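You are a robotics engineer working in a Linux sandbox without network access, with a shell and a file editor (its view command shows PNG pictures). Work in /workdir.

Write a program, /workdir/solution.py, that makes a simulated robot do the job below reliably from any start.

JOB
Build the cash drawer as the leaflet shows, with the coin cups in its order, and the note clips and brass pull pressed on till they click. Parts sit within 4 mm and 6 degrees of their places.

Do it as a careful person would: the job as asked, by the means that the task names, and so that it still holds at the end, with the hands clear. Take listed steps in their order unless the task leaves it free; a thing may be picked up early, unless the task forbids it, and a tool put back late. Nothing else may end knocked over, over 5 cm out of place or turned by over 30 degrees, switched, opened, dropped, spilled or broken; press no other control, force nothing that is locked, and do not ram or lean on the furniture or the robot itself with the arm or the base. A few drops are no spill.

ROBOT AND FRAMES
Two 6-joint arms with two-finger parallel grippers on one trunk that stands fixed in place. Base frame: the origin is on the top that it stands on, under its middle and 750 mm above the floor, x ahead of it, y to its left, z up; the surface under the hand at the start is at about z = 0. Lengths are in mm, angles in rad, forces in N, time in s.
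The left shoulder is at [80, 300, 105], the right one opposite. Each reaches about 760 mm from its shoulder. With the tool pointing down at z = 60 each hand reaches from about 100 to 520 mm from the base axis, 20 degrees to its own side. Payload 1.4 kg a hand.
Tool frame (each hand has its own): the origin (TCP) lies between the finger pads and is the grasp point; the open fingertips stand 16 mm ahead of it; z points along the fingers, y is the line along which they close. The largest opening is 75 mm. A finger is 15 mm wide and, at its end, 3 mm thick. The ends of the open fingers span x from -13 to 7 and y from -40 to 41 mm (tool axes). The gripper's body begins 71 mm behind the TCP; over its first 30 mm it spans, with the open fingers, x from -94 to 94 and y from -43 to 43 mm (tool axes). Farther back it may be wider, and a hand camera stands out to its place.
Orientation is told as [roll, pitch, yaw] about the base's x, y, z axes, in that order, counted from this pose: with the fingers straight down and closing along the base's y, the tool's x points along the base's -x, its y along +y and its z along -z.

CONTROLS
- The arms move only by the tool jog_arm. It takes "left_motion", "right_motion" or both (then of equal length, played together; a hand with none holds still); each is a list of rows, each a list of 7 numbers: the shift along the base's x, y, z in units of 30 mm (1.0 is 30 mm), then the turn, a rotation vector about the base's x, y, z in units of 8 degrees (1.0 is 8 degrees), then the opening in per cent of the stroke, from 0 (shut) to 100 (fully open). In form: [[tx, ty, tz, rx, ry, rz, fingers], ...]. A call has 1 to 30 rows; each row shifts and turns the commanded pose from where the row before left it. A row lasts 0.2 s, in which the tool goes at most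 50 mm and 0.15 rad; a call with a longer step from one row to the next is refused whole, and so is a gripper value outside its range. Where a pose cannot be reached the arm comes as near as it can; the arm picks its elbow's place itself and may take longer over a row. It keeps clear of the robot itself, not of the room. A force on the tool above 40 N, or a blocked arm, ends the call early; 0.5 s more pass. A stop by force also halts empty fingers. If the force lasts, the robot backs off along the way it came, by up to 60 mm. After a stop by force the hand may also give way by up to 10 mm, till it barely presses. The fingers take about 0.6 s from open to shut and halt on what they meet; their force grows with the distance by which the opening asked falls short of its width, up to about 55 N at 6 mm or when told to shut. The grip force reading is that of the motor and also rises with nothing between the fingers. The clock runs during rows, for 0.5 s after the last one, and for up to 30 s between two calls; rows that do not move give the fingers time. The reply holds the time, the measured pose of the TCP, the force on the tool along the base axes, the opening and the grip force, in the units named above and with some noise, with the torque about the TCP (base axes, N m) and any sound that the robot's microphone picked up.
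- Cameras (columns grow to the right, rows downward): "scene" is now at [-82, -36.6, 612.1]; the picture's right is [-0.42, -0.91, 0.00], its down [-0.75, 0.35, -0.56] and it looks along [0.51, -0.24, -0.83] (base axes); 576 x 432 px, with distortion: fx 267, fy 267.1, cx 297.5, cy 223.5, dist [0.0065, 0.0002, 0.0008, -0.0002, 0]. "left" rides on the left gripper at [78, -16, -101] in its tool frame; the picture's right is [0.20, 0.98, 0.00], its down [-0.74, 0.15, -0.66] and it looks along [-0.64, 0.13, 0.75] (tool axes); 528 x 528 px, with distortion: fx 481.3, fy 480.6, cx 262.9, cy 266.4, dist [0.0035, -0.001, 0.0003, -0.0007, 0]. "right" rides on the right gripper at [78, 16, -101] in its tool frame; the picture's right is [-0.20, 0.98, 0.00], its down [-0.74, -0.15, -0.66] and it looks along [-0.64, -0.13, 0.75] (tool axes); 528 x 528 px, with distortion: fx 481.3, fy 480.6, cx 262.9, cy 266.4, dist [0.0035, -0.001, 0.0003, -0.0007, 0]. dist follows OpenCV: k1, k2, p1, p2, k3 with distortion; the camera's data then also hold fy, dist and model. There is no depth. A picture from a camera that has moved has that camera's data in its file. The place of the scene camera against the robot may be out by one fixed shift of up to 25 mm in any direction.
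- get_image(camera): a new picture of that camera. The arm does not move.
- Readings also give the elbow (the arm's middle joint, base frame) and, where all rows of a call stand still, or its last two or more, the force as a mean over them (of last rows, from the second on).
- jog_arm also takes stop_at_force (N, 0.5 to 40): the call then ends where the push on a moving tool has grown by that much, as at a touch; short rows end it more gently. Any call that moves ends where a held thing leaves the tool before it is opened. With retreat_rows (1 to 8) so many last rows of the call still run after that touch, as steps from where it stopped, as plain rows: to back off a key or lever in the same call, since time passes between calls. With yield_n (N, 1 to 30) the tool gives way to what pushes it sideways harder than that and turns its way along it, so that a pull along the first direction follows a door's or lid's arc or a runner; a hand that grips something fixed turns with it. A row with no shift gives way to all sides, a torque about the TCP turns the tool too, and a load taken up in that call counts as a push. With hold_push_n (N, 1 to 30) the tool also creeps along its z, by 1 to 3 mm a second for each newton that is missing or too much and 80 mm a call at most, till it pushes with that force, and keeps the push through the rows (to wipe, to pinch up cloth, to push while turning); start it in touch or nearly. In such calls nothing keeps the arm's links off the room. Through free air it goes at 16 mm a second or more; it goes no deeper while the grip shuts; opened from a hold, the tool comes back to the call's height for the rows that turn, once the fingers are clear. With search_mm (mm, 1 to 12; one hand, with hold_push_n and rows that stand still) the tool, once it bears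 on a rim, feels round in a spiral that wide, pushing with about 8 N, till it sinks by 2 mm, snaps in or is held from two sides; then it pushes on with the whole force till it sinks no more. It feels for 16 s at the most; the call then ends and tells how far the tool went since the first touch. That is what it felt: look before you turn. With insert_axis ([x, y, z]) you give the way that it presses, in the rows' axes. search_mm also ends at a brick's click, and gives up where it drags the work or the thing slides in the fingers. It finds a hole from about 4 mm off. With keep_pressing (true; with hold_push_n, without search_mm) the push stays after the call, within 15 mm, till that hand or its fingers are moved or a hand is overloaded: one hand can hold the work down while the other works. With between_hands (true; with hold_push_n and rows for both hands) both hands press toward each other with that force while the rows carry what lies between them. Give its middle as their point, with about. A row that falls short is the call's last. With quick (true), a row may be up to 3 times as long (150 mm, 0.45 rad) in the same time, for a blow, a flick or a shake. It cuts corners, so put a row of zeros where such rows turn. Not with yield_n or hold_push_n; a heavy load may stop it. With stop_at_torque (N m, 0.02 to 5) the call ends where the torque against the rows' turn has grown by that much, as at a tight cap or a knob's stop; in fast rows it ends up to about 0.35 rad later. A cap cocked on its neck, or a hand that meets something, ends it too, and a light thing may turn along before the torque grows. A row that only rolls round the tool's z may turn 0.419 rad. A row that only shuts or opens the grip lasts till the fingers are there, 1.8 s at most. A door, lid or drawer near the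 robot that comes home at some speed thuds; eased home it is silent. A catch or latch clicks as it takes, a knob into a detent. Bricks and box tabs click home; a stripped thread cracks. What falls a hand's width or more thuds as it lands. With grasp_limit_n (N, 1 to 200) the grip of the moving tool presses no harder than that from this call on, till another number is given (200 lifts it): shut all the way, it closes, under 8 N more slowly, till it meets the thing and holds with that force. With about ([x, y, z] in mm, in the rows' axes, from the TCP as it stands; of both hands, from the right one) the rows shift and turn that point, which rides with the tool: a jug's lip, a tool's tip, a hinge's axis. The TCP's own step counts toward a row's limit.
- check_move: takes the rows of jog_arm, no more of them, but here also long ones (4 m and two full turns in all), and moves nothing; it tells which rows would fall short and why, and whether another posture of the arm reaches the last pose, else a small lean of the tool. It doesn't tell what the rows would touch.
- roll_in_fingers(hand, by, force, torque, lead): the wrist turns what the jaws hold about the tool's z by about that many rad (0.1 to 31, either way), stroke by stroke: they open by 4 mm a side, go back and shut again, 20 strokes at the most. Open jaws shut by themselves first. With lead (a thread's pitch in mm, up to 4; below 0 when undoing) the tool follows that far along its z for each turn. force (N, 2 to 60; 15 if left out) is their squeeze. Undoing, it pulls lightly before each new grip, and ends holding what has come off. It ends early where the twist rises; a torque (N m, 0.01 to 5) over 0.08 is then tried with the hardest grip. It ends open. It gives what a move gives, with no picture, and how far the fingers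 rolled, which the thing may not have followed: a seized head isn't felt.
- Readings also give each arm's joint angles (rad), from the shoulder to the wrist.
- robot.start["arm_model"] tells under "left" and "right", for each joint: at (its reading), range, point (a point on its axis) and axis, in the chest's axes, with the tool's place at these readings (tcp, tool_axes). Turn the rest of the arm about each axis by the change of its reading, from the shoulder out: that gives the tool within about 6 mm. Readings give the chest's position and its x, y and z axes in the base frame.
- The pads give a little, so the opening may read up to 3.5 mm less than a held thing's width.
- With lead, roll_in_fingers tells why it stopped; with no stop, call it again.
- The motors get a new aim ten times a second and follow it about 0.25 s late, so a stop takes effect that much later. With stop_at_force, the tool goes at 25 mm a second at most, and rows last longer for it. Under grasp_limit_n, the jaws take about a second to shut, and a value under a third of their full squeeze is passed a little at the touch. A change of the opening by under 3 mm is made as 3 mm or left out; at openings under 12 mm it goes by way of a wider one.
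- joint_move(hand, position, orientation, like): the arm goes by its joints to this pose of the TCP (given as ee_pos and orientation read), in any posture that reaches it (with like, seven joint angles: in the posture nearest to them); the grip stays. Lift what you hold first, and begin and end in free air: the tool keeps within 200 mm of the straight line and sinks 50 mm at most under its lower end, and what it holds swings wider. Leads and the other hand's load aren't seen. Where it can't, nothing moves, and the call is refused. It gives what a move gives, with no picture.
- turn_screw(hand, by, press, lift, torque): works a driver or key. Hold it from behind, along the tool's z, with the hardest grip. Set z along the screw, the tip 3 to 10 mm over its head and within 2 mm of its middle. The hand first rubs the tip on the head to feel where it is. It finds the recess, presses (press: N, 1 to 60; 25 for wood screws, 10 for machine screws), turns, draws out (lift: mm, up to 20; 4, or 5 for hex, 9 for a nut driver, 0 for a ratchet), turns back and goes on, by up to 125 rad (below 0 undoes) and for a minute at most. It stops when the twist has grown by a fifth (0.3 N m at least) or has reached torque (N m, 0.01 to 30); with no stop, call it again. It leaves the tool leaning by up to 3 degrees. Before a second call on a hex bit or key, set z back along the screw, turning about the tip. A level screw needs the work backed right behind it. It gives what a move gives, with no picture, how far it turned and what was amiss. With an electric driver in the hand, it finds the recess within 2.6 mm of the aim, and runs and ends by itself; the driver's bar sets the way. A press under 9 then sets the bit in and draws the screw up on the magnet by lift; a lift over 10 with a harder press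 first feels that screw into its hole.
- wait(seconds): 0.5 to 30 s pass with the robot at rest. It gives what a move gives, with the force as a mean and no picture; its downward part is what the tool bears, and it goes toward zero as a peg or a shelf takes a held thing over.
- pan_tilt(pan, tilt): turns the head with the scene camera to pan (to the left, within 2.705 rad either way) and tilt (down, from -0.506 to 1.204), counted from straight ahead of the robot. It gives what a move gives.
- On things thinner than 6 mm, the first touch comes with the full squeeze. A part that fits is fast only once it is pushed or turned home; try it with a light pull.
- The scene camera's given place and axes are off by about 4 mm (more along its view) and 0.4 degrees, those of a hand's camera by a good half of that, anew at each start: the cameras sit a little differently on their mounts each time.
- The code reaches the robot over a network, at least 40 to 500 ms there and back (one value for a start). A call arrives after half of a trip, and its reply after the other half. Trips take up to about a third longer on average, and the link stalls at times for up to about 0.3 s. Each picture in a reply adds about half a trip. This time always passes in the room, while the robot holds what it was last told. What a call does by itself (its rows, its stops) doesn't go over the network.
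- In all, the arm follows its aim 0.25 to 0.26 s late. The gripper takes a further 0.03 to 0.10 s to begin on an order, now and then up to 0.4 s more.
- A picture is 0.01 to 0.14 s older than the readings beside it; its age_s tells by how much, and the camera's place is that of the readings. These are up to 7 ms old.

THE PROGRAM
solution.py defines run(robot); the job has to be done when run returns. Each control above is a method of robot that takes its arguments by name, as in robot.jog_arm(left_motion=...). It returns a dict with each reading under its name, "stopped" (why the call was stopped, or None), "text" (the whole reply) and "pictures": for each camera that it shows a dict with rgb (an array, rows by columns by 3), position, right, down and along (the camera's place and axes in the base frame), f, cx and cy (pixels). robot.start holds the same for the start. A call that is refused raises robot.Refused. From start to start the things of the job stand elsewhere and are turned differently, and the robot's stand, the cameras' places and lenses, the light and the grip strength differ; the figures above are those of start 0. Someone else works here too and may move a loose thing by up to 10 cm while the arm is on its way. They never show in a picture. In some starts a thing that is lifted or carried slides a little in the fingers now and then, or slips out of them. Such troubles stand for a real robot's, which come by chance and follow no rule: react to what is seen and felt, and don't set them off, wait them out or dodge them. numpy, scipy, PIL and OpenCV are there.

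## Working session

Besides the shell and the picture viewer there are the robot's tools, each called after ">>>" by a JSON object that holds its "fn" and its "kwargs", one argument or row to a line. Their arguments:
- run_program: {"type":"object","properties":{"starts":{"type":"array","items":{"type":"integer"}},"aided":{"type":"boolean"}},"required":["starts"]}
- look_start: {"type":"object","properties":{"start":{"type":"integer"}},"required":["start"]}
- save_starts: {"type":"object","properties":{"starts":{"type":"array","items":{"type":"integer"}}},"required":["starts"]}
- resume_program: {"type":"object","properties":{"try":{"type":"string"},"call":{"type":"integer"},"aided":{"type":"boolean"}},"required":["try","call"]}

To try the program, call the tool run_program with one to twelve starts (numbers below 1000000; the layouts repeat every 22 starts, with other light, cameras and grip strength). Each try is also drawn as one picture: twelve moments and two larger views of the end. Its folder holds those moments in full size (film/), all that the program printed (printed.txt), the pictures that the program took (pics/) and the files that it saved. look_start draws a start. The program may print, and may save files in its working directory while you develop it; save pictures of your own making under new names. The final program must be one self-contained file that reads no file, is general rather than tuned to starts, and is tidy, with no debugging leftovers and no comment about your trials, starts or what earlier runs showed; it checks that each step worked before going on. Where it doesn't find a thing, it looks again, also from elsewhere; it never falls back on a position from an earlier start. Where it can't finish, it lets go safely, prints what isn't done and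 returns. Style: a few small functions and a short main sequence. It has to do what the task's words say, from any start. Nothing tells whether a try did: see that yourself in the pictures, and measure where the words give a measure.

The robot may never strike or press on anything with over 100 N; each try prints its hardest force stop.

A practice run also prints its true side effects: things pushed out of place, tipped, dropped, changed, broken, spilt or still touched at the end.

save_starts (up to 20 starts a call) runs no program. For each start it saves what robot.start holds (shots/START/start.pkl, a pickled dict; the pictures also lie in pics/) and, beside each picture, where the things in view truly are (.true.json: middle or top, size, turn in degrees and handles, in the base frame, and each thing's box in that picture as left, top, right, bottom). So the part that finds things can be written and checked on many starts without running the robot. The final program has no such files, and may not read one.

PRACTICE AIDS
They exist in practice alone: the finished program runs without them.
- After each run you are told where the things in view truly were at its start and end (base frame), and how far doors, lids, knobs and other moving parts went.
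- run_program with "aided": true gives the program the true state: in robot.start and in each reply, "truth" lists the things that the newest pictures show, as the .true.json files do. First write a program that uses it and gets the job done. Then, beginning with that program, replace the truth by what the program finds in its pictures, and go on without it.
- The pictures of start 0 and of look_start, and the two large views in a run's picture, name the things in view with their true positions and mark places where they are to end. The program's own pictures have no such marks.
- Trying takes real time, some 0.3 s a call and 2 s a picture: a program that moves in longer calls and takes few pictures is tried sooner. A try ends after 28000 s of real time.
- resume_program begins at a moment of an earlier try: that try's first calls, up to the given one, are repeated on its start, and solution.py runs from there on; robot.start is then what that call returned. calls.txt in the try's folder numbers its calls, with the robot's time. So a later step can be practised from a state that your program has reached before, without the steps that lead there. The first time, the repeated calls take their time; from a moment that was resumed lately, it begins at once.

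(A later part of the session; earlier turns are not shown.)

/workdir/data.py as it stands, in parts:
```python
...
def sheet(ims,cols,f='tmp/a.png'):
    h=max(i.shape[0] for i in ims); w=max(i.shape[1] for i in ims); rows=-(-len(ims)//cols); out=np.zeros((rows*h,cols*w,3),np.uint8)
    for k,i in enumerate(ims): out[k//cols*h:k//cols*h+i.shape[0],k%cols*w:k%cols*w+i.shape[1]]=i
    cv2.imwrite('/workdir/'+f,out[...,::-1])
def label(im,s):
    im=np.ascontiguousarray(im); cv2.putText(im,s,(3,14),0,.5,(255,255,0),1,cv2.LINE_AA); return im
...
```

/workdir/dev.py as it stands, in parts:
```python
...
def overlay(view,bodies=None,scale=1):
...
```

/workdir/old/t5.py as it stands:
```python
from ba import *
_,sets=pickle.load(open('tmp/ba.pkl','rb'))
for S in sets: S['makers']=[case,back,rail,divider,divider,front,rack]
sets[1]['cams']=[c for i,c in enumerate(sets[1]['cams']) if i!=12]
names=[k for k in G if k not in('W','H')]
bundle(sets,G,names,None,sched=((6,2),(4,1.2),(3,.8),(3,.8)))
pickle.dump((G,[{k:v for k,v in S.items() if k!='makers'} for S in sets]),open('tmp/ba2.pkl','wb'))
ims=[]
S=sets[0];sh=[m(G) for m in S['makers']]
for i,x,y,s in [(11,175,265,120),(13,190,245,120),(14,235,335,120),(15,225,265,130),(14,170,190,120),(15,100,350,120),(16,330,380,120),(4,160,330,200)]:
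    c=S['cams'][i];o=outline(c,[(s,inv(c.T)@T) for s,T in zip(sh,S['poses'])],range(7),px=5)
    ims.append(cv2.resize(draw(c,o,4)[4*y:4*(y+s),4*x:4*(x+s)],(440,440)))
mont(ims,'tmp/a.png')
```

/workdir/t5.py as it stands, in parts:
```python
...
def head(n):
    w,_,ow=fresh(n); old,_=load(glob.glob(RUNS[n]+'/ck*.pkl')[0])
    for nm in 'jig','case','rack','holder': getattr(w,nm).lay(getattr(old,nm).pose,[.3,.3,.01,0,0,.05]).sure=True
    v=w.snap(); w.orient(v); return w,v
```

```bash
cd /workdir && cat src/e_world.py src/f_finding.py src/g_steps.py
```

```text
# ---------------------------------------------------------------- the workplace

class Body(Node):
    """A thing on the table. `known`: it has a place; `sure`: that place can guide a camera."""

    def __init__(self, kalman, name, kind, colour, goal):
        super().__init__(kalman)
        self.name, self.kind, self.shape, self.colour, self.goal = name, kind, kind.shape, colour, goal
        self.known = self.sure = self.fitted = False

    @property
    def middle(self):
        return apply(self.pose, [self.shape.middle])[0]

    def lay(self, T, sigma, parent=None):
        """Puts the body at a pose in the world, with doubts along the world's axes."""
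        upright = inv(T) @ pose(*apply(T, [self.shape.middle])[0])
        self.known, self.sure = True, False
        return self.put(inv(parent.pose) @ T if parent else T, spread(sigma, upright), parent)


class World:
    """The robot, the things and what is known of them."""

    def __init__(self, robot):
        self.robot, self.kalman, self.random = robot, Filter(), np.random.default_rng(0)
        self.arms = left, right = [Arm(robot, side, self.kalman) for side in ('left', 'right')]
        left.other, right.other = right, left
        mast = Node(self.kalman).put(np.eye(4), spread([12, 12, 12, 0, 0, 0]))
        self.head = Node(self.kalman).put(np.eye(4), spread([3, 3, 5, 0.3, 0.3, 0.3]), mast)
        self.bodies, self.table_colour = [], None
        self.jig, self.case, self.leaflet = self.add('jig', JIG), self.add('case', CASE), self.add('leaflet', LEAFLET)
        self.rack, self.holder = self.add('rack', RACK), self.add('clip holder', HOLDER)
        self.boards = [self.add('back board', BACK, goal=pose(93, 0, 34)), self.add('cross rail', RAIL, goal=pose(-42.5, 0, 25)),
                       *(self.add('divider', DIVIDER, goal=pose(-6.5, y, 31)) for y in (46, -46)),
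                       self.add('oak front', FRONT, goal=pose(-112.7, 0, 41))]
        self.cups = [self.add(f'{name} cup', CUP, name) for name in ('red', 'green', 'blue', 'yellow', 'black', 'white')]
        self.clips = [self.add('note clip', CLIP, 'black', pose(93, y, 60)) for y in (0, 92, -92)]
        self.pull = self.add('brass pull', PULL, 'brass', pose(-112.7, 0, 71))
        self.parts = self.boards + self.cups + self.clips + [self.pull]

    def add(self, name, kind, colour='wood', goal=None):
        self.bodies.append(Body(self.kalman, name, kind, colour, goal))
        return self.bodies[-1]

    def things(self, *but):
        """All that stands in the room besides the arms, as (node, shape) pairs."""
        around = [(self.jig, BENCHES)] * self.jig.known
        return [(body, body.shape) for body in self.bodies if body.known and body not in but] + around + [(ORIGIN, STAND)]

    # ---- seeing

    def snap(self, arm=None):
        """A picture from a hand or from the head, with the robot masked out."""
        name = arm.side if arm else 'scene'
        picture = self.robot.get_image(camera=name)['pictures'][name]
        if arm:
            robot = [(arm, finger_shape(round(arm.width), 1.5))] + arm.other.solids()
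        else:
            self.head.base = picture_pose(picture)
            robot = self.arms[0].solids() + self.arms[1].solids()
        robot.append((ORIGIN, STAND))
        view = View(picture, arm.camera if arm else self.head, [(body, body.shape) for body in self.bodies] + robot)
        for node, shape in robot:
            view.paint(view.open, shape, node.pose, 0)
        view.open = cv2.erode(view.open, np.ones((7, 7)), borderValue=0)
        for holder in self.arms:
            if holder.load:
                load = view.paint(np.zeros_like(view.open), holder.load.shape, holder.load.pose, 1)
                view.open[4:-4, 4:-4] |= cv2.dilate(load, np.ones((15, 15)))[4:-4, 4:-4]
        return view

    def orient(self, view, *but):
        """Corrects the camera by the things whose places are sure; true if the picture bore that out."""
        marks = [body for body in self.bodies if body.sure and body not in but and not isinstance(body.parent, Arm)]
        share, weight = overall(fit(view, marks))
        return weight > 20 and share >= 0.4

    # ---- keeping clear

    def room(self, arm, q, opening=None, but=()):
        """The least gap between the room and the arm with its load, for each set of joint angles."""
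        groups = [finger_shape(round(arm.width if opening is None else opening)).skin(7), HAND.skin(16)]
        if arm.load and arm.load not in but:
            groups.append(apply(arm.load.local, arm.load.shape.skin(9)))
        points = apply(arm.forward(q), np.vstack(groups))
        shoulder, elbow, *_ = joints = arm.links(q).swapaxes(0, 1)
        upper = (elbow - shoulder)[:, None]
        along = np.clip(((points - shoulder[:, None]) * upper).sum(-1) / (upper ** 2).sum(-1), -0.4, 1)
        gaps = np.minimum(points[..., 2], norm(points - shoulder[:, None] - along[..., None] * upper) - 52).min(1)
        bones = np.concatenate([np.linspace(a, b, 6, axis=1) for a, b in zip(joints[1:], joints[2:])], axis=1)
        for node, shape in self.things(arm.load, *but) + ([] if arm.other in but else arm.other.solids()):
            T = inv(node.pose)
            near = norm(points.mean(1) - apply(node.pose, [shape.middle])) < shape.radius + 330
            gaps[near] = np.minimum(gaps[near], shape.gap(apply(T, points[near])).min(1))
            gaps = np.minimum(gaps, shape.gap(apply(T, bones), 75.0).min(1) - 45)
        return gaps

    def is_clear(self, arm, way):
        """Whether a way keeps its distance from everything, as far as its ends allow."""
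        counts = np.ceil(norm(np.diff(way, axis=0)) / 0.06).astype(int)
        path = np.vstack([way[:1]] + [np.linspace(a, b, n + 1)[1:] for a, b, n in zip(way, way[1:], counts)])
        gone = np.r_[0, np.cumsum(norm(np.diff(path, axis=0)))]
        ends = self.room(arm, path[[0, -1]])
        due = np.minimum(ends - 2, ends * 0.6 - 1)[:, None] + np.maximum(0, np.array([gone, gone[-1] - gone]) - 0.5) * 25
        due = np.minimum(18, due.min(0))
        return all((self.room(arm, path[k::3]) >= due[k::3]).all() for k in range(min(3, len(path))))

    def ways(self, arm, goal):
        """Ways to joint angles that pass over all loose things, from the straightest to ever wider ones."""
        ends = np.array([arm.q, goal])
        tools = arm.forward(ends)
        lowest = apply(tools, np.r_[[[0, 0, 16]], apply(arm.load.local, arm.load.shape.corners) if arm.load else np.zeros((0, 3))])
        least = tools[:, 2, 3] + np.maximum(0, 66 - lowest[..., 2].min(1)) * (norm(tools[0, :2, 3] - tools[1, :2, 3]) > 25)
        raised = np.tile(tools, (6, 1, 1, 1))
        raised[..., 2, 3] = np.maximum(least, least.max() + np.array([[-1000], [0], [25], [55], [90], [130]]))
        raised = arm.solve(raised, ends, lever=30)[0]
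        for up, over in raised:
            yield np.array([arm.q, up, over, goal])
        for k in range(150):
            up, over = raised[self.random.integers(len(raised))]
            via = (up + over) / 2 + self.random.normal(size=6) * [0.5, 0.7, 0.7, 0.7, 0.3, 0.8] * (0.3 + k / 100)
            yield np.array([arm.q, up, np.clip(via, *(arm.limits + [0.05, -0.05]).T), over, goal])

    def travel(self, arm, goal, alone=True):
        """Moves an arm to joint angles without touching anything, after the other arm has made way."""
        if alone and not arm.other.load:
            self.park(arm.other)
        for way in self.ways(arm, goal):
            if self.is_clear(arm, way):
                return arm.follow(way[1:], 36 if arm.load else 44, free=True)
        raise Trouble(f'no free way for the {arm.side} arm')

    def is_parked(self, arm):
        return norm(arm.q[:3] - PARKED[:3]) < 0.2

    def park(self, *arms):
        for arm in arms or self.arms:
            if not self.is_parked(arm):
                self.travel(arm, np.r_[PARKED, arm.q[5]], alone=False)

    def viewpoints(self, arm, point, distance, but, room):
        """Joint angles from which a hand's camera sees a point, and what it costs to go there."""
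        sight = np.array([78 - 0.48 * distance, 0, 0.88 * distance - 101])
        tools = np.array([pose(*point, yaw=yaw) @ pose(roll=roll, pitch=pitch) @ TOOL_DOWN @ pose(*-sight)
                          for yaw in range(0, 360, 20) for pitch in (-30, -15, 0, 15) for roll in (-20, 0, 20)])
        q, miss = arm.solve(tools)
        q, tools = q[miss < 6], tools[miss < 6]
        if not len(q):
            return q, np.zeros(0)
        lines = np.linspace(apply(tools, [arm.mount[:3, 3]])[:, 0], point, 20, axis=1)[:, :-1]
        seen = np.min([shape.gap(apply(inv(node.pose), lines)).min(1) for node, shape in self.things(*but)], 0)
        good = (self.room(arm, q, 75, but=[arm.other]) > room) & (tools[:, 2, 3] > 70)
        return q[good], (norm((q - arm.q) * [1, 1, 1, 1, 1, 0.5]) + np.maximum(0, 15 - seen) / 6)[good]

    def look(self, arms, point, distance=210, but=(), avoid=(), room=18):
        """Takes a picture of a point with the hand that comes to it best, away from viewpoints to avoid."""
        options = []
        for arm in arms:
            for factor in 1, 1.25, 1.6:
                q, cost = self.viewpoints(arm, point, distance * factor, but, room)
                eyes = apply(arm.forward(q), [arm.mount[:3, 3]])[:, 0]
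                cost += sum(np.maximum(0, 6 - norm(eyes - eye) / 25) for eye in avoid) + 4 * (factor - 1)
                options += [(c, arm, angles) for c, angles in zip(cost + self.is_parked(arm), q)]
        if not options:
            raise Trouble('no hand can see the place')
        _, arm, q = min(options, key=lambda option: option[0])
        self.travel(arm, q)
        if arm.grip < 100:
            arm.open(75)
        return self.snap(arm)


PARKED = np.array([-1.75, 0.0, 1.55, 1.1, 1.57])


# ---------------------------------------------------------------- finding things

# Brightness, red against blue and purple against green, beside the table's: mean and scatter.
COLOURS = {'table': ([-0.1, 0, 0], [0.3, 0.05, 0.03]), 'wood': ([-0.45, 0.22, -0.02], [0.45, 0.16, 0.06]),
           'white': ([-0.17, -0.2, 0.01], [0.25, 0.06, 0.04]), 'black': ([-1.1, -0.21, 0.04], [0.42, 0.1, 0.04]),
           'red': ([-0.95, 0.65, 0.5], [0.35, 0.2, 0.17]), 'yellow': ([-0.65, 0.88, -0.46], [0.3, 0.2, 0.09]),
           'green': ([-0.9, -0.3, -0.53], [0.35, 0.14, 0.18]), 'blue': ([-0.85, -0.9, 0.07], [0.35, 0.27, 0.07]),
           'brass': ([-0.4, 0.62, -0.27], [0.4, 0.25, 0.07]), 'pale': ([0.15, -0.11, 0], [0.2, 0.04, 0.03])}
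ALIKE = {'white': ['black', 'pale'], 'black': ['white'], 'yellow': ['brass'], 'brass': ['yellow', 'red'], 'wood': ['pale']}
CUP_ROW = 113.5, 70.5, 21.5, -21.5, -70.5, -113.5


def on_table(world, points, margin=0):
    x, y, _ = np.moveaxis(apply(inv(world.jig.pose), points), -1, 0)
    return (x > margin - 400) & (x < np.where(y > 60 - margin, 155, 230) - margin) & (np.abs(y - 100) < 650 - margin)


def colour_shares(world, view):
    """For each colour, how likely each pixel is to be of it."""
    if 'shares' not in view.maps:
        bare = view.open.copy()
        for node, shape in world.things():
            view.paint(bare, shape, node.pose, 0)
        pixels = np.argwhere(bare[::4, ::4])[:, ::-1] * 4
        u, v = pixels[on_table(world, view.on_level(pixels, 0), 15)].T
        if len(u) > 600:
            world.table_colour = np.median(view.colour[v, u], 0)
        colour = cv2.GaussianBlur(view.colour, (0, 0), 0.7) - world.table_colour
        odds = np.array([(1 + (((colour - mean) / scatter) ** 2).sum(-1) / 4) ** -4 / np.prod(scatter)
                         for mean, scatter in np.array(list(COLOURS.values()), np.float32)])
        view.maps['shares'] = dict(zip(COLOURS, odds / odds.sum(0)))
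    return view.maps['shares']


def likeness(world, view, part):
    """For each pixel, from -1 to 1, how much it looks like the part and not like something known."""
    shares, others = colour_shares(world, view), np.zeros_like(view.open)
    for node, shape in world.things(part):
        if part.colour in ('wood', 'white') or node in world.parts and node.colour != 'wood':
            view.paint(others, shape, node.pose, 1)
    like = 2 * shares[part.colour] + sum(shares[name] for name in ALIKE.get(part.colour, ())) - 1
    return np.where(cv2.dilate(others, np.ones((5, 5))), like * (like < 0) / 4, like) * view.open


def blobs(world, view, like, size, point):
    """The middles of patches of about a size in mm, on or over the table; the clearest and nearest to a point first."""
    where = view.on_level(view.centre[None], 0)[0] if point is None else point
    size = size * view.focal[0] / norm(where - view.camera.pose[:3, 3])
    patch = cv2.GaussianBlur(np.maximum(like, 0), (0, 0), size / 3) - cv2.GaussianBlur(np.maximum(like, 0), (0, 0), size)
    pixels = np.argwhere((patch > 0.04) & (patch == cv2.dilate(patch, np.ones((int(size) + 3,) * 2))))[:, ::-1]
    pixels = pixels[on_table(world, view.on_level(pixels, 10)) | on_table(world, view.on_level(pixels, 60), 15)]
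    away = 0 if point is None else norm(view.on_level(pixels, point[2]) - point)
    return pixels[np.argsort(-patch[pixels[:, 1], pixels[:, 0]] / (1 + (away / 80) ** 2))]


def overlap(view, like, part, T, reach):
    """The best score of the part's silhouette, in square mm, and the pose that has it, within a reach in mm of a pose."""
    middle = apply(T, [part.shape.middle])
    scale = view.focal[0] / norm(middle[0] - view.camera.pose[:3, 3])
    inside = view.paint(np.zeros_like(view.open), part.kind.painted, T, 1)
    u, v, width, height = cv2.boundingRect(inside)
    if not width:
        return 0, T
    slide, rim, step = int(reach * scale), int(4 * scale) + 2, 1 + (scale > 1.2)
    inside = np.pad(inside[v:v + height, u:u + width], rim)
    around = cv2.dilate(inside, np.ones((2 * rim + 1,) * 2)) - inside
    window = cv2.getRectSubPix(np.pad(like, 1), np.add(inside.shape[::-1], 2 * slide), (u + width / 2 + 0.5, v + height / 2 + 0.5))
    window, inside, around = (image[::step, ::step].astype(np.float32) for image in (window, inside, around))
    scores = cv2.matchTemplate(window, inside, cv2.TM_CCORR) - cv2.matchTemplate(np.maximum(window, 0), around, cv2.TM_CCORR) / 2
    _, best, _, corner = cv2.minMaxLoc(scores)
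    moved = view.on_level(view.project(middle) + np.multiply(corner, step) - slide, middle[0, 2])
    return best * (step / scale) ** 2, pose(*(moved - middle)[0]) @ T


def guesses(world, view, part, rests, count, point=None):
    """Scores and poses, the best first, in which the part would cover patches of its colour."""
    like, found, reach = likeness(world, view, part), [], part.shape.radius / 3
    lumps = part.kind.painted.solids[::2] if part.kind is CLIP else [part.shape.corners]
    for pixel in blobs(world, view, like, np.median(np.ptp(lumps[0], axis=0)), point)[:count]:
        for rest, yaw, lump in itertools.product(rests, np.arange(0, 360, min(15, 1200 / part.shape.radius)), lumps):
            anchor = apply(pose(yaw=yaw) @ rest, [(lump.min(0) + lump.max(0)) / 2])
            T = pose(*(view.on_level(pixel[None], anchor[0, 2]) - anchor)[0], yaw=yaw) @ rest
            score, T = overlap(view, like, part, T, reach)
            found.append(overlap(view, like, part, T, reach) if reach > 25 else (score, T))
    return sorted((guess for guess in found if guess[0] > 40), key=lambda guess: -guess[0])


def apart(part, T, other):
    return norm(apply(T - other, part.shape.corners)).mean()


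def distinct(part, poses, least, count):
    """The first few poses that are at least so far apart."""
    kept = []
    for T in poses:
        if len(kept) < count and all(apart(part, T, other) > least for other in kept):
            kept.append(T)
    return kept


def try_pose(view, body, T, doubt, riders=()):
    """What would come of laying a body at a pose and fitting it, with what rides on it, to a picture."""
    kalman = body.kalman
    saved = kalman.x.copy(), kalman.cov.copy(), body.base, body.parent, body.known
    body.lay(T, doubt)
    share, weight = overall(fit(view, [body, *riders], 0))
    trial = SimpleNamespace(start=T, doubt=doubt, pose=body.pose, share=share, weight=weight, score=(share - 0.35) * weight)
    kalman.x, kalman.cov, body.base, body.parent, body.known = saved
    return trial


def looks_right(world, view, part):
    """Whether the part has its colour where it should show."""
    inside = view.paint(np.zeros_like(view.open), part.kind.painted, part.pose, 1)
    pixels = np.argwhere((inside * view.open)[::3, ::3])[:, ::-1] * 3
    placed = [(shape, inv(view.camera.pose) @ node.pose) for node, shape in [(part, part.kind.painted)] + world.things(part)]
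    u, v = pixels[view.cast(placed, pixels)[2] == 0].T
    return len(u) > 0 and colour_shares(world, view)[part.colour][v, u].mean() > 0.35


def lay_flat(world, part):
    """If the part is all but at rest on the table, takes it to be so."""
    for rest in part.kind.rests:
        T = part.pose @ inv(rest)
        if abs(T[2, 3]) < 6 and T[2, 2] > 0.996:
            for k, sigma in (2, 0.3), (3, 0.004), (4, 0.004):
                T = part.pose @ inv(rest)
                world.kalman.observe((adjoint(rest) @ part.jacobian())[k], [-T[2, 3], -T[2, 1], T[2, 0]][k - 2], sigma)
            return True
    return False


def weigh_poses(world, view, part, point, earlier):
    """Trials of the ways in which a part might lie near a point, the best first; scores of earlier trials add up."""
    found = [guesses(world, view, part, [rest], 2, point) for rest in part.kind.rests + part.kind.propped]
    least = 0.5 * max([score for options in found for score, _ in options], default=0)
    poses = [trial.pose for trial in earlier[:4]]
    for k, options in enumerate(found):
        poses += distinct(part, [T for score, T in options if score > least], 9, 2 if k else 5)
    like, trials = likeness(world, view, part), [try_pose(view, part, T, [4, 4, 8, 6, 6, 6]) for T in poses]
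    for trial in trials:
        trial.score += overlap(view, like, part, trial.pose, 0)[0] / 0.9 / part.shape.radius
        trial.score += max([old.score for old in earlier if apart(part, old.pose, trial.pose) < 9], default=0)
    return sorted(trials, key=lambda trial: -trial.score)


# ---------------------------------------------------------------- planning

def calibrate(world, arm):
    """Learns an arm's errors from pictures of the fixed things, taken from several sides."""
    marks = [(world.case, [x, y, 30]) for x in (70, -70) for y in (130, -130)]
    marks += [(world.rack, [0, 60, 30]), (world.rack, [-30, -60, 30]), (world.holder, [-30, -50, 30])]
    points = [apply(body.pose, [point])[0] for body, point in marks if body.known]
    points = sorted(points, key=lambda point: norm(point - arm.points[0] - [220, 0, 0]))[:3]
    eyes, good, bad = [], 0, 0
    for point in points * 5:
        view = world.look([arm], point, 260, [body for body, _ in marks], eyes, 18 if good > 1 else 28)
        eyes.append(arm.camera.pose[:3, 3])
        good, bad = (good + 1, 0) if world.orient(view) else (good, bad + 1)
        if good == 5:
            return
        if bad == 2:
            arm.forget()
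            good = bad = 0
    raise Trouble(f'the {arm.side} arm could not be calibrated')


def grasp_costs(world, part, T, lift=25, margin=0.03):
    """What each grasp by each arm costs with the part at a pose; infinite if out of reach or blocked."""
    options = part.kind.grasps
    tools, widths = T @ np.array([grasp.pose for grasp in options]), np.array([grasp.width for grasp in options])
    costs = np.full((2, len(options)), np.inf)
    for row, arm in zip(costs, world.arms):
        q, miss = arm.solve(tools, margin=margin)
        lifted, lifted_miss = arm.solve(pose(z=lift) @ tools, q, margin=margin)
        miss = np.maximum(miss, lifted_miss)
        for width in set(widths[miss < 8]):
            k = np.nonzero((miss < 8) & (widths == width))[0]
            gaps = world.room(arm, q[k], min(75, width + PLAY_ROOM), but=[part, arm.other])
            stretch = np.maximum(0, 1.15 - lifted[k, 2]) / 0.22
            row[k] = np.where(gaps > 0.5, miss[k] + np.maximum(0, 6 - gaps) / 2 + stretch ** 2, np.inf)
    return costs + [grasp.cost / 2 for grasp in options]


def cheapest(world, part, costs):
    side, k = np.unravel_index(costs.argmin(), costs.shape)
    return world.arms[side], part.kind.grasps[k]


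def free_places(world, part):
    """Poses on the bare table, from the roomiest on."""
    places = np.array([pose(x, y, yaw=yaw) @ rest for x in range(130, 400, 30) for y in range(-480, 481, 40)
                       for yaw in range(0, 360, 30) for rest in part.kind.rests])
    points = apply(places, part.shape.skin(18))
    gaps = np.min([shape.gap(apply(inv(node.pose), points), 50.0).min(1) for node, shape in world.things(part)], 0)
    order = np.argsort(np.abs(places[:, 1, 3]) / 8 - gaps + world.random.uniform(0, 25, len(gaps)))
    return places[order[gaps[order] > 14]]


def route(world, part):
    """The legs that take a part to its place, as (arm, grasp, pose to leave it at or None)."""
    start = grasp_costs(world, part, part.pose)
    end = grasp_costs(world, part, world.case.pose @ part.goal, part.kind.entry + 12, 0.04)
    best, legs = (start + end).min(), [(*cheapest(world, part, start + end), None)]
    least = start.min() + end.min() + 4
    for count, place in enumerate(free_places(world, part)[:150] if least < best and part.kind.rests else []):
        between = grasp_costs(world, part, place)
        cost = (start + between).min() + (between + end).min() + 4
        if cost < best:
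            best, legs = cost, [(*cheapest(world, part, start + between), place), (*cheapest(world, part, between + end), None)]
        if best < least + count / 10:
            break
    if best == np.inf:
        raise Trouble('no grasp takes it to its place')
    return legs


# ---------------------------------------------------------------- handling

PLAY_ROOM = 14
PECKS = sorted(itertools.product(range(-2, 3), repeat=2), key=lambda step: np.hypot(*step))[:21]


def sees(world, view, part):
    """Corrects the camera, then the part's pose; true if the part is where it was thought to be."""
    world.orient(view, part)
    for _ in range(2):
        share, weight = fit(view, [part], 0.5)[part]
        if share >= 0.5 and weight > 8:
            return True
        part.doubt(spread([3, 3, 2, 1, 1, 2], pose(*part.shape.middle)))
    return False


def hold(arm, part, grasp):
    """Makes the part ride in the hand, square between the pads."""
    error = to_twist(inv(arm.pose) @ part.pose @ grasp.pose) * [1, 0, 1, 0, 1, 0]
    local = from_twist(error) @ inv(grasp.pose)
    part.put(local, spread([1.5, 0.3, 1.5, 0.7, 1.5, 0.5], inv(local)), arm)
    arm.load, part.sure = part, False


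def pick(world, arm, part, grasp):
    world.travel(arm, arm.solve(part.pose @ grasp.pose @ pose(z=-55), lever=60)[0])
    for _ in range(3):
        before = part.pose @ grasp.pose
        if not sees(world, world.snap(arm), part):
            raise Trouble('it is not where it was')
        if norm(to_twist(inv(before) @ part.pose @ grasp.pose) * [1, 1, 1, 60, 60, 60]) < 6:
            break
        arm.line(part.pose @ grasp.pose @ pose(z=-50))
    arm.open(grasp.width + PLAY_ROOM)
    for back, within in (28, 2.5), (0, 1.5):
        arm.line(part.pose @ grasp.pose @ pose(z=-back), 10, free=True)
        arm.settle(part.pose @ grasp.pose @ pose(z=-back), within)
    if norm((inv(part.pose @ grasp.pose) @ arm.pose)[:3, 3]) > 5:
        raise Trouble('the hand does not get to it')
    arm.open(0)
    if not max(1, grasp.width - 4) < arm.width < grasp.width + 2:
        raise Trouble(f'the fingers shut to {arm.width} mm')
    hold(arm, part, grasp)
    arm.line(pose(z=28) @ arm.pose, 10, free=True)


def release(arm):
    """Opens the hand and backs it away."""
    arm.push()
    arm.open(arm.width + PLAY_ROOM)
    arm.load = None
    arm.line(arm.pose @ pose(z=-60), 12, free=True)
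    arm.open(75)


def look_at_load(world, arm):
    """Measures how the held part lies in the fingers."""
    part = arm.load
    part.doubt(spread([1.5, 0, 1.5, 0.3, 1.5, 0.3], inv(part.local)))
    if not sees(world, world.snap(arm), part):
        raise Trouble('it does not show in the hand')


def set_down(world, arm, place):
    part = arm.load
    world.travel(arm, arm.solve(pose(z=25) @ place @ inv(part.local), lever=60)[0])
    look_at_load(world, arm)
    arm.line(pose(z=-7) @ place @ inv(part.local), 5)
    error = to_twist(part.pose @ inv(place) @ pose(*place[:2, 3]))
    part.lay(pose(*error[:2], yaw=np.degrees(error[5])) @ pose(*-place[:2, 3]) @ place, [3, 3, 0.3, 0.3, 0.3, 3])
    release(arm)


def aim(world, part, x, y, z):
    """The tool pose that holds the part so far off its place."""
    return world.case.pose @ pose(x, y, z) @ part.goal @ inv(part.local)


def astray(world, part):
    """How far the part's corners are off their places, along the case's axes."""
    return apply(inv(world.case.pose) @ part.pose, part.shape.corners) - apply(part.goal, part.shape.corners)


def blocked_height(world, arm):
    """How high the held part has come to rest. Where that is a known stop, the touch corrects what was seen."""
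    part = arm.load
    arm.push()
    look_at_load(world, arm)
    T = inv(world.case.pose) @ part.pose
    height = T[2, 3] - part.goal[2, 3]
    stop = min(part.kind.stops, key=lambda stop: abs(stop - height))
    if abs(stop - height) < 4:
        world.kalman.observe((part.jacobian() - adjoint(inv(T)) @ world.case.jacobian())[2], stop - height, 0.5)
    return astray(world, part)[:, 2].max()


def peck(world, arm):
    """Lowers the held part to its seat; where it is blocked, lifts it a little and tries the spots around."""
    part = arm.load
    spot = centre = np.zeros(2)
    lowest, tries = part.kind.entry + 4, 0
    while tries < len(PECKS):
        drift = np.clip(astray(world, part)[:, :2].mean(0) - spot, -1.5, 1.5)
        arm.line(aim(world, part, *spot - 0.6 * drift, lowest - 11 - min(tries, 5)), 3)
        height = astray(world, part)[:, 2].max()
        if height < lowest - 2.5:
            centre, lowest, tries = spot, height, 0
            continue
        lowest = blocked_height(world, arm)
        if lowest < 5:
            return
        spot, tries = centre + 1.1 * np.array(PECKS[tries]), tries + 1
        arm.line(aim(world, part, *spot, lowest + 5), 4)
        arm.settle(aim(world, part, *spot, lowest + 5), tries=2)
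    raise Trouble('it does not go in')


def press(arm):
    """Presses down ever harder, till something clicks."""
    for force in range(8, 40, 4):
        if not arm.clicks:
            arm.push(force)
    arm.push()


def fit_in(world, arm):
    """Works the held part into its place in the case."""
    part = arm.load
    world.travel(arm, arm.solve(aim(world, part, 0, 0, part.kind.entry + 28), lever=60)[0])
    for height in 20, 8:
        arm.line(aim(world, part, 0, 0, part.kind.entry + height), 4, free=True)
        look_at_load(world, arm)
    arm.settle(aim(world, part, 0, 0, part.kind.entry + 7), 1.0)
    arm.clicks = 0
    peck(world, arm)
    if part.kind.clicks:
        press(arm)
    world.case.doubt(spread([0.6, 0.6, 0, 0, 0, 0.2]))
    part.put(part.goal, spread([1, 1, 2, 0.5, 0.5, 0.5]), world.case)
    release(arm)
    part.fitted = part.sure = sees(world, world.snap(arm), part) and norm(astray(world, part)).max() < 4
    if part.fitted:
        part.put(part.goal, spread([1, 1.5, 0.2, 0.2, 0.2, 1.5] if part.kind is CUP else [0.4, 0.6, 0.2, 0.1, 0.1, 0.1]), world.case)


def carry_home(world, part):
    for arm, grasp, place in route(world, part):
        pick(world, arm, part, grasp)
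        if place is None:
            fit_in(world, arm)
        else:
            set_down(world, arm, place)
```

```bash
cd /workdir && cat dev.py x4.py x8.py fake.py data.py t5.py t6.py sub.py lg.sh build.py
```

```text
"""development wrapper: logging, checkpoints, truth"""
import os
os.environ.setdefault('OPENBLAS_NUM_THREADS','1')
import sys,pickle,time,io,copy,numpy as np,cv2
import sol
from sol import *
np.set_printoptions(precision=2,suppress=True,linewidth=200)
REG={id(v):k for k,v in vars(sol).items() if k.isupper() and isinstance(v,(SimpleNamespace,Shape))}
REG.update({id(g):'%s.grasps[%d]'%(k,i) for k,v in vars(sol).items() if k.isupper() and hasattr(v,'grasps') for i,g in enumerate(v.grasps)})
REG.update({id(v.shape):k+'.shape' for k,v in vars(sol).items() if k.isupper() and hasattr(v,'grasps')})
class Proxy:
    def __init__(s,robot,n=0): s._r=robot; s.start=robot.start; s.Refused=robot.Refused; s.n=n; s.truth=robot.start.get('truth'); s.t=0; s.pic=None
    def __getattr__(s,k):
        f=getattr(s._r,k)
        def g(**kw):
            r=f(**kw); s.n+=1
            if isinstance(r,dict):
                if r.get('truth'): s.truth=r['truth']
                s.t=r.get('time_s',s.t)
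                if k=='get_image': s.pic=r['pictures'][kw['camera']]; s.picn=s.n; s.cam=kw['camera']
                elif k=='jog_arm':
                    extra=[l for l in r['text'].split('\n') if l and not l.startswith(('left_','right_','left j','right j','chest','head','time_s'))]
                    if extra: print('   [%d] %s'%(s.n,' / '.join(extra)[:300]))
            return r
        return g
class P(pickle.Pickler):
    def persistent_id(s,o):
        if isinstance(o,Proxy): return 'robot'
        return REG.get(id(o))
def dump(o,f):
    with open(f,'wb') as h: P(h).dump(o)
def load(f,robot=None):
    class U(pickle.Unpickler):
        def persistent_load(s,k): return robot if k=='robot' else eval(k,vars(sol))
    return U(open(f,'rb')).load()
def overlay(view,bodies=None,scale=1):
    im=cv2.resize(view.rgb,None,fx=scale,fy=scale,interpolation=cv2.INTER_CUBIC)
    m=cv2.resize(view.open,None,fx=scale,fy=scale,interpolation=cv2.INTER_NEAREST)==0; im[m]=im[m]//2+[40,0,0]
    bodies=bodies or [n for n,_ in view.scene if isinstance(n,Body)]
    if bodies:
        o=view.outline(bodies,piece=8)
        for uv,t,w,b in zip(o.pixels,o.along,o.weight,o.body):
            p,q=[tuple(np.round(((uv+k*t*.55+.5)*scale-.5)*16).astype(int)) for k in(-1,1)]
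            cv2.line(im,p,q,(0,255,0) if bodies[b].sure else (255,0,255),1,cv2.LINE_AA,4)
    return im if view.size[0]!=view.size[1] else im[::-1,::-1]
S=SimpleNamespace(world=None,quiet=False)
_fit,_snap=sol.fit,World.snap
def snap(self,arm=None):
    v=_snap(self,arm); r=self.robot
    if isinstance(r,Proxy):
        pic=dict(r.pic); pic['rgb']=cv2.imencode('.png',pic['rgb'])[1]; v.n=r.n
        dump((self,arm,pic),'v%04d.pkl'%r.n)
    return v
def fit(view,bodies,*a,**k):
    t=time.time(); before=view.camera.pose; loc={b:b.local for b in bodies}; out=_fit(view,bodies,*a,**k)
    d=to_twist(inv(before)@view.camera.pose); n=getattr(view,'n',0)
    def moved(b):
        e=to_twist(inv(loc[b])@b.local); return '' if norm(e[:3])<.5 and norm(e[3:])<.01 else ' d%.1f/%.1f'%(norm(e[:3]),np.degrees(norm(e[3:])))
    if not S.quiet: print('  fit %d cam %.1fmm %.2fdeg %.1fs '%(n,norm(d[:3]),np.degrees(norm(d[3:])),time.time()-t)+', '.join('%s %.2f/%d%s'%(b.name[:7],s,w,moved(b)) for b,(s,w) in out.items() if w>1))
    if n: cv2.imwrite('o%04d.jpg'%n,overlay(view)[...,::-1],[1,92])
    return out
sol.fit=fit; World.snap=snap
def replay(f):
    """world and view as they were when the picture was taken"""
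    class R:
        def get_image(s,camera): return {'pictures':{camera:pic}}
    w,arm,pic=load(f,R()); pic['rgb']=cv2.imdecode(pic['rgb'],1)
    return w,arm,_snap(w,arm)
def checkpoint(w,tag,extra=None):
    dump((w,extra),'ck%04d.pkl'%w.robot.n); print('CHECKPOINT',tag,w.robot.n,'t=%.0f'%w.robot.t)
def resume(robot,run,n):
    w,e=load('/workdir/runs/%s/ck%04d.pkl'%(run,n),Proxy(robot,n)); S.world=w
    return w,e
def show(T):
    return '(%.1f %.1f %.1f | %.2f %.2f %.2f)'%(*T[:3,3],*Rotation.from_matrix(T[:3,:3]).as_euler('xyz',degrees=True))
def calib(a):
    x=a.kalman.x; print(' ',a.side,'b',x[a.shift],'d',np.degrees(x[a.offset]),'k',x[a.scale]*100,'mount',x[a.camera.slots]*[1,1,1,57,57,57])
def truth_pose(t):
    T=pose(*t['centre'],yaw=t['yaw']+90); n=t['name']
    if 'cup' in n: return T@pose(z=-27)
    if 'clip' in n: return T@pose(39,0,17.5)
    if 'pull' in n: return T@pose(6.2,0,7)
    if 'divider' in n: return T@pose(yaw=-90)
    return T
def seed(w,things):
    """aided start: rough places from the truth"""
    by=lambda k:[t for t in things if k in t['name']]
    d=min(by('divider'),key=lambda t:t['centre'][0])['centre']; cx,cy=d[0]+69,d[1]+345
    w.jig.lay(pose(cx,cy),[.01,.01,.01,0,0,0]); w.case.lay(pose(cx,cy),[.1,.1,.01,0,0,.02],w.jig); w.rack.lay(pose(cx+21,cy-345),[3,3,.01,0,0,.5]); w.holder.lay(pose(cx+127,cy+315),[3,3,.01,0,0,.5])
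    for b,t in zip([w.back,w.rail,*w.dividers,w.front],by('back')+by('rail')+by('divider')+by('front')):
        b.lay(truth_pose(t),[.7,2,.1,.1,1,.3],w.rack)
    for b in w.bodies: b.sure=b.known
    for b,t in list(zip(w.cups,by('cup')))+list(zip(w.clips,by('clip')))+list(zip([w.pull],by('pull'))):
        b.lay(truth_pose(t),[4,4,.3,.3,.3,4])

LOG=[]
_follow=Arm.follow
def follow(a,way,speed=40,force=np.zeros(3),still=1,free=False):
    q0=a.q
    try: out=_follow(a,way,speed,force,still,free)
    except Trouble: print('FOLLOW FAILED from',q0,'to',way[-1],'at',a.q,'cmd',a.command,show(a.pose)); raise
    with open('lag.pkl','ab') as h: pickle.dump(dict(side=a.side,q0=q0,q=a.q,cmd=a.command,goal=way[-1],sense=a.sense,speed=speed,force=force,w=a.load.kind.weight if a.load else 0,fr=a.lags.copy(),free=free,F=a.force,caller=[sys._getframe(k).f_code.co_name for k in (1,2)]),h)
    return out
Arm.follow=follow
def wrap(name,before=None,after=None):
    f=getattr(sol,name)
    def g(*a,**k):
        if before: before(*a,**k)
        out=f(*a,**k)
        if after: after(out,*a,**k)
        return out
    setattr(sol,name,g); globals()[name]=g
def off(w,p): return show(inv(w.case.pose@p.goal)@p.pose)
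wrap('route',None,lambda legs,w,p:print('route',p.name,[(a.side,show(g.pose),None if T is None else show(T)) for a,g,T in legs]))
wrap('look_at_load',None,lambda o,w,a:print('   in hand',show(a.load.local),'off',off(w,a.load) if a.load.goal is not None else ''))
wrap('hold',lambda a,p,g:print(' hold [%d] width'%a.robot.n,a.width,show(inv(p.pose@g.pose)@a.pose)))
wrap('fit_in',None,lambda out,w,a:print(' fit_in ->',out,'[%d]'%a.robot.n))
wrap('blocked_height',None,lambda o,w,a:print('   blocked at %.1f'%o,off(w,a.load)))
wrap('release',lambda a:print(' release [%d]'%a.robot.n,'F',a.force))
_line=Arm.line
def line(a,T,speed=20,**k):
    out=_line(a,T,speed,**k); c=sys._getframe(1).f_code.co_name
    if c in('peck','fit_in') and S.world:
        w=S.world; p=a.load; print('  [%d] aim %.1f %.1f %.0f'%(a.robot.n,*(inv(w.case.pose@p.goal)@T@p.local)[:3,3]),off(w,p),'F %.0f %.0f %.0f'%tuple(a.force))
    return out
Arm.line=line

_press=sol.press
def press(a):
    f=Arm.follow
    def g(a,way,**k):
        out=f(a,way,**k); print('   press [%d]'%a.robot.n,k.get('force'),off(S.world,a.load) if a.load else '','F',a.force); return out
    Arm.follow=g
    try: return _press(a)
    finally: Arm.follow=f
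sol.press=press

_travel=World.travel
def travel(w,a,goal,**k):
    try: return _travel(w,a,goal,**k)
    except Trouble:
        print('TRAVEL FAILED',a.side,a.q,show(a.pose),'->',goal,show(a.forward(goal)),'room',w.room(a,np.array([a.q,goal]))); dump((w,a,goal),'travel.pkl'); raise
World.travel=travel
from dev import *
import traceback,json
def cups(w,truth):
    for c,y in zip(w.cups,(113.5,70.5,21.5,-21.5,-70.5,-113.5)): c.goal=pose(-74.5,y,8)
def go(w,todo):
    S.world=w
    for p in todo:
        if p.fitted or p.parent is w.case: continue
        print('=====',p.name); carry_home(w,p); print('  fitted',p.fitted,off(w,p)); p.sure=True; checkpoint(w,p.name)
def run(robot):
    try:
        if os.path.exists('/workdir/from.txt'):
            r,n=open('/workdir/from.txt').read().split(); w,_=resume(robot,r,int(n))
            if r<'016':
                w.rack.base=w.rack.base@pose(3.9,.5); w.rack.doubt(spread([.5,.5,0,0,0,.1]))
                for b in w.bodies:
                    if b.parent is w.rack: b.base=pose(-3.9,-.5)@b.base
        else:
            robot=Proxy(robot); w=World(robot); seed(w,robot.truth); L,R=w.arms; cups(w,robot.truth)
            for a in w.arms: calibrate(w,a); calib(a)
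            checkpoint(w,'calibrated')
        go(w,[w.back,w.rail,*w.dividers,w.front,*w.cups,*w.clips,w.pull])
    except Trouble as e: print('TROUBLE',e)
    print('\n'*40)
from dev import *
import json,traceback
def run(robot):
    sys.stdout=open('log.txt','w',buffering=1); t0=time.time(); robot=Proxy(robot); w=World(robot); S.world=w; S.quiet=True
    things={}
    def note():
        for t in robot.truth or []: things[(t['name'],tuple(np.round(np.array(t['centre'])/3)))]=t
    note()
    try:
        for a in w.arms:
            a.line(pose(-60,0,110)@a.pose,30,free=True)
        w.park()
        heads=[]
        for pan in (0,-0.75,0.75):
            robot.pan_tilt(pan=pan,tilt=0.95); v=w.snap(); note(); heads.append(robot.n)
        T=list(things.values()); json.dump(dict(things=T,heads=heads),open('things.json','w'))
        seed(w,T)
        for a in w.arms: calibrate(w,a)
        checkpoint(w,'calibrated'); looks=[]
        loose=[t for t in T if any(k in t['name'] for k in('cup','pull','clip'))]+[t for t in T if 'front' in t['name'] and abs(t['yaw']+90)>3]
        loose=[t for t in loose if not('clip' in t['name'] and abs(t['centre'][2]-34)<1.5 and abs(t['yaw']+90)<3 and abs(t['centre'][1]-w.holder.pose[1,3])>20)]
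        for t in sorted(loose,key=lambda t:t['centre'][1]):
            try:
                v=w.look(w.arms,np.array(t['centre'],float),230,[b for b in w.bodies if b.known and not b.sure]); looks.append((robot.n,t)); ok=w.orient(v)
                print(robot.n,t['name'],t['centre'],ok)
            except Trouble as e: print('TROUBLE',t['name'],e)
        json.dump(dict(things=T,heads=heads,looks=looks),open('things.json','w'))
    except Trouble as e: print('TROUBLE',e)
    print('real',time.time()-t0,'cpu',time.process_time(),t0%10000)
    print('\n'*40)
"""kinematic stand-in for the robot: no contact, blank pictures"""
from dev import *
import json,dev
class Fake:
    Refused=type('Refused',(Exception,),{})
    def __init__(s,n):
        s.start=pickle.load(open(f'/workdir/shots/{n}/start.pkl','rb'))
        s.start['truth']=json.load(open(f'/workdir/shots/{n}/pics/000_scene.true.json'))['things']
        k=Filter(); s.arms={h:Arm(s,h,k) for h in('left','right')}; s.T={h:a.forward(a.q,True) for h,a in s.arms.items()}; s.t=0; s.pics=0
        s.held={h:0 for h in s.arms}
    def reply(s):
        r=dict(stopped=None,text='',time_s=s.t)
        for h,a in s.arms.items():
            T=a.forward(a.q,True); r[h+'_ee_pos']=T[:3,3]; r[h+'_orientation']=Rotation.from_matrix((T@TOOL_DOWN)[:3,:3]).as_euler('xyz')
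            r[h+'_joint angles']=np.insert(a.q,2,0); r[h+'_grip_width']=a.width; r[h+'_wrist_force']=[0,0,0]
        return r
    def jog_arm(s,left_motion=None,right_motion=None,**kw):
        for h,rows in(('left',left_motion),('right',right_motion)):
            if rows is None: continue
            a=s.arms[h]; assert len(rows)<=30
            for row in np.array(rows):
                assert norm(row[:3])*30<=50 and np.radians(norm(row[3:6])*8)<=.15,row
                s.T[h][:3,3]+=row[:3]*30; s.T[h][:3,:3]=Rotation.from_rotvec(row[3:6]*8,degrees=True).as_matrix()@s.T[h][:3,:3]
                a.command=a.solve(s.T[h],a.command,margin=0,raw=True)[0]; a.q=np.clip(a.q,a.command-a.lags[1],a.command-a.lags[2]); s.floor(h,a); a.width=max(row[6]*.75,s.held[h]); s.t+=.2
        s.t+=.8; return s.reply()
    def floor(s,h,a):
        w=dev.S.world; b=w and [x for x in w.arms if x.side==h][0]
        if b and b.load and sys._getframe(1).f_back and b.load.goal is not None:
            d=inv(w.case.pose@b.load.goal)@a.forward(a.q,True)@b.load.local
            if d[2,3]<0 and norm(d[:2,3])<10: a.q=a.solve(pose(z=-d[2,3])@a.forward(a.q,True),a.q,raw=True)[0]
    def wait(s,seconds): s.t+=seconds; return s.reply()
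    def pan_tilt(s,pan,tilt): return s.reply()
    def get_image(s,camera): s.pics+=1; return dict(pictures={camera:s.start['pictures'][camera]})
def blind():
    wrap('pick',lambda w,a,p,g:w.robot._r.held.update({a.side:g.width}))
    World.snap=dev._snap; dev.checkpoint=lambda *a:0
    sol.fit=dev.fit=lambda v,b,*a,**k:{x:(1,50) for x in b}
if __name__=='__main__':
    blind(); os.chdir('tmp'); m=__import__(sys.argv[1]); t=time.time(); f=Fake(int(sys.argv[2])); m.run(f); print('sim',f.t,'pics',f.pics,'cpu',time.time()-t)
from dev import *
import json,glob
S.quiet=True
RUNS={int(d.split('start')[1]):d for d in sorted(glob.glob('/workdir/runs/02[56]_start*')) if os.path.exists(d+'/things.json')}
def info(n): return json.load(open(RUNS[n]+'/things.json'))
def view_of(n,k): 
    w,a,v=replay(RUNS[n]+'/v%04d.pkl'%k); return w,a,v
def sheet(ims,cols,f='tmp/a.png'):
    h=max(i.shape[0] for i in ims); w=max(i.shape[1] for i in ims); rows=-(-len(ims)//cols); out=np.zeros((rows*h,cols*w,3),np.uint8)
    for k,i in enumerate(ims): out[k//cols*h:k//cols*h+i.shape[0],k%cols*w:k%cols*w+i.shape[1]]=i
    cv2.imwrite('/workdir/'+f,out[...,::-1])
def label(im,s):
    im=np.ascontiguousarray(im); cv2.putText(im,s,(3,14),0,.5,(255,255,0),1,cv2.LINE_AA); return im
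def head(n,which=0):
    w,_=load(glob.glob(RUNS[n]+'/ck*.pkl')[0]); _,_,pic=load(RUNS[n]+'/v%04d.pkl'%info(n)['heads'][which]); pic['rgb']=cv2.imdecode(pic['rgb'],1)
    w.head.base=picture_pose(pic); v=View(pic,w.head,[(b,b.shape) for b in w.bodies if b.known]); ok=w.orient(v); return w,v
from data import *
def fresh(n,k=None):
    """new-style world with the old run's calibration"""
    old,_=load(glob.glob(RUNS[n]+'/ck*.pkl')[0])
    if k: ow,arm,pic=load(RUNS[n]+'/v%04d.pkl'%k)
    else: ow,arm,pic=load(RUNS[n]+'/v%04d.pkl'%info(n)['heads'][0])
    pic['rgb']=cv2.imdecode(pic['rgb'],1)
    class R:
        start=pickle.load(open(f'/workdir/shots/{n}/start.pkl','rb'))
        def get_image(s,camera): return {'pictures':{camera:pic}}
    w=World(R())
    for a,b in zip(w.arms,ow.arms): a.q,a.width=b.q,b.width
    if k:
        u=ow.jig.slots.start; w.kalman.x[:u]=ow.kalman.x[:u]; w.kalman.cov[:u,:u]=ow.kalman.cov[:u,:u]
        for nm in 'jig','case','rack','holder': getattr(w,nm).lay(getattr(ow,nm).pose,[.3,.3,.01,0,0,.05]).sure=True
    return w,(w.arms[ow.arms.index(arm)] if arm else None),ow
def match(T,part):
    key='cup' if part.kind is CUP else 'clip' if part.kind is CLIP else 'pull' if part.kind is PULL else 'front'
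    t=min([t for t in T if key in t['name']],key=lambda t:norm(part.middle-t['centre']))
    return part.middle-t['centre'],(np.degrees(np.arctan2(part.pose[1,0],part.pose[0,0]))-90-t['yaw']+180)%360-180
def trial(n,k,t,verbose=False):
    w,arm,ow=fresh(n,k); v=w.snap(arm); w.orient(v); T=info(n)['things']; out=[]
    _bf=sol.best_fit; last={}
    def bf(*a,**kw): last['r']=r=_bf(*a,**kw); last['n']=len(a[2]); return r
    sol.best_fit=bf
    for p in w.cups+[w.pull]+w.clips+w.boards[-1:]*('front' in t['name']):
        t0=time.time(); last.clear(); ok=locate(w,v,p)
        if last:
            d,a=match(T,p); tilt=np.degrees(np.arccos(p.pose[2,2]))
            out.append((p.name,ok,*last['r'],last['n'],d,a,tilt,time.time()-t0))
        if p.kind is CLIP and not ok: break
    sol.best_fit=_bf
    return w,v,out
def line_(o): return '%s %s %.2f/%d n%d d%s a%.0f t%.0f %.1fs'%(o[0][:6],'OK' if o[1] else '--',o[2],o[3],o[4],o[5].round(0).astype(int),o[6],o[7],o[8])
def head(n):
    w,_,ow=fresh(n); old,_=load(glob.glob(RUNS[n]+'/ck*.pkl')[0])
    for nm in 'jig','case','rack','holder': getattr(w,nm).lay(getattr(old,nm).pose,[.3,.3,.01,0,0,.05]).sure=True
    v=w.snap(); w.orient(v); return w,v
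from t5 import *
def cups_known(w,ow,n):
    T=[t for t in info(n)['things'] if 'cup' in t['name']]; hw,hv=head(n); 
    w.snap
    for t in T:
        c=hv.colour[tuple(np.rint(hv.project(np.array([t['centre']],float)-[0,0,8])[0]).astype(int)[::-1])]-[5.08,.23,-.03]
        nm=min(('red','green','blue','yellow','black','white'),key=lambda k:norm((c-COLOURS[k][0])*[.6,1,1])); t['colour']=nm
    return T
rows=[]; ims=[]; SEL=eval(os.environ.get('SEL','lambda n,k,t:True'))
for n in sorted(RUNS):
    T=None
    for k,t in info(n)['looks']:
        if not SEL(n,k,t): continue
        w,arm,ow=fresh(n,k); v=w.snap(arm); w.orient(v); T=T or cups_known(w,ow,n); p=w.clips[0] if 'clip' in t['name'] else w.pull if 'pull' in t['name'] else w.boards[-1]
        for c in T:
            b=[b for b in w.cups if b.colour==c['colour']][0]
            if 'cup' in t['name'] and norm(np.subtract(c['centre'],t['centre']))<5: p=b
            elif 'cup' not in t['name']: b.lay(truth_pose(c),[2,2,.1,0,0,1])
        t0=time.time(); tr=weigh_poses(w,v,p,np.array(t['centre'],float),[])
        if not tr: print(n,k,p.name,'NONE'); continue
        b=tr[0]; p.lay(b.start,b.doubt); fit(v,[p],0); lr=looks_right(w,v,p); flat=lay_flat(w,p); d,a=match(info(n)['things'],p)
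        second=[x for x in tr if apart(p,x.pose,b.pose)>9]; mg=b.score-(second[0].score if second else 0); tilt=np.degrees(np.arccos(p.pose[2,2]))
        bad=norm(d)>6 or min(abs(a),180-abs(a) if tilt>60 else 999)>8
        if bad or mg<10 or not lr or b.share<.6 or 'SEL' in os.environ:
            print(n,k,p.name[:9],'BAD' if bad else 'ok','%.2f/%d score %d margin %d'%(b.share,b.weight,b.score,mg),'' if lr else 'COLOUR','flat' if flat else '',d.round(0),'a%.0f t%.0f n%d %.1fs'%(a,tilt,len(tr),time.time()-t0))
            u=v.project(np.array([t['centre']],float))[0].astype(int); r=125; u=527-np.clip(u,r,528-r)
            if bad: ims.append(label(overlay(v,[p])[u[1]-r:u[1]+r,u[0]-r:u[0]+r],'%d/%d %s'%(n,k,p.name)))
        rows.append((bad,mg,b.share))
print(len(rows),'bad',sum(r[0] for r in rows)); 
if ims: sheet(ims[:18],6)
def sub(f,a,b):
    s=open(f).read(); assert s.count(a)>=1,(f,a); open(f,'w').write(s.replace(a,b,1))
def cut(f,a,b,new):
    s=open(f).read(); i=s.index(a); j=s.index(b,i+1) if b else len(s); open(f,'w').write(s[:i]+new+s[j:])
grep -v "^  fit [0-9]* cam 0.[01]mm\|^$\|^ release\|^ fit_in" runs/$1/printed.txt | cut -c1-${2:-140}
import glob,sys
src=''.join(open(f).read() for f in sorted(glob.glob('/workdir/src/*.py')))
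open('/workdir/sol.py','w').write(src)
if len(sys.argv)>1: open('/workdir/solution.py','w').write(src)
```

```bash
cd /workdir && python - <<'E'
from t5 import *
ims=[]
for n in (0,1,12,18):
    w,v=head(n); ims.append(label(overlay(v,[w.case,w.jig,w.rack,w.holder]),str(n)))
sheet(ims,2)
E
```

```text
(no output)
```

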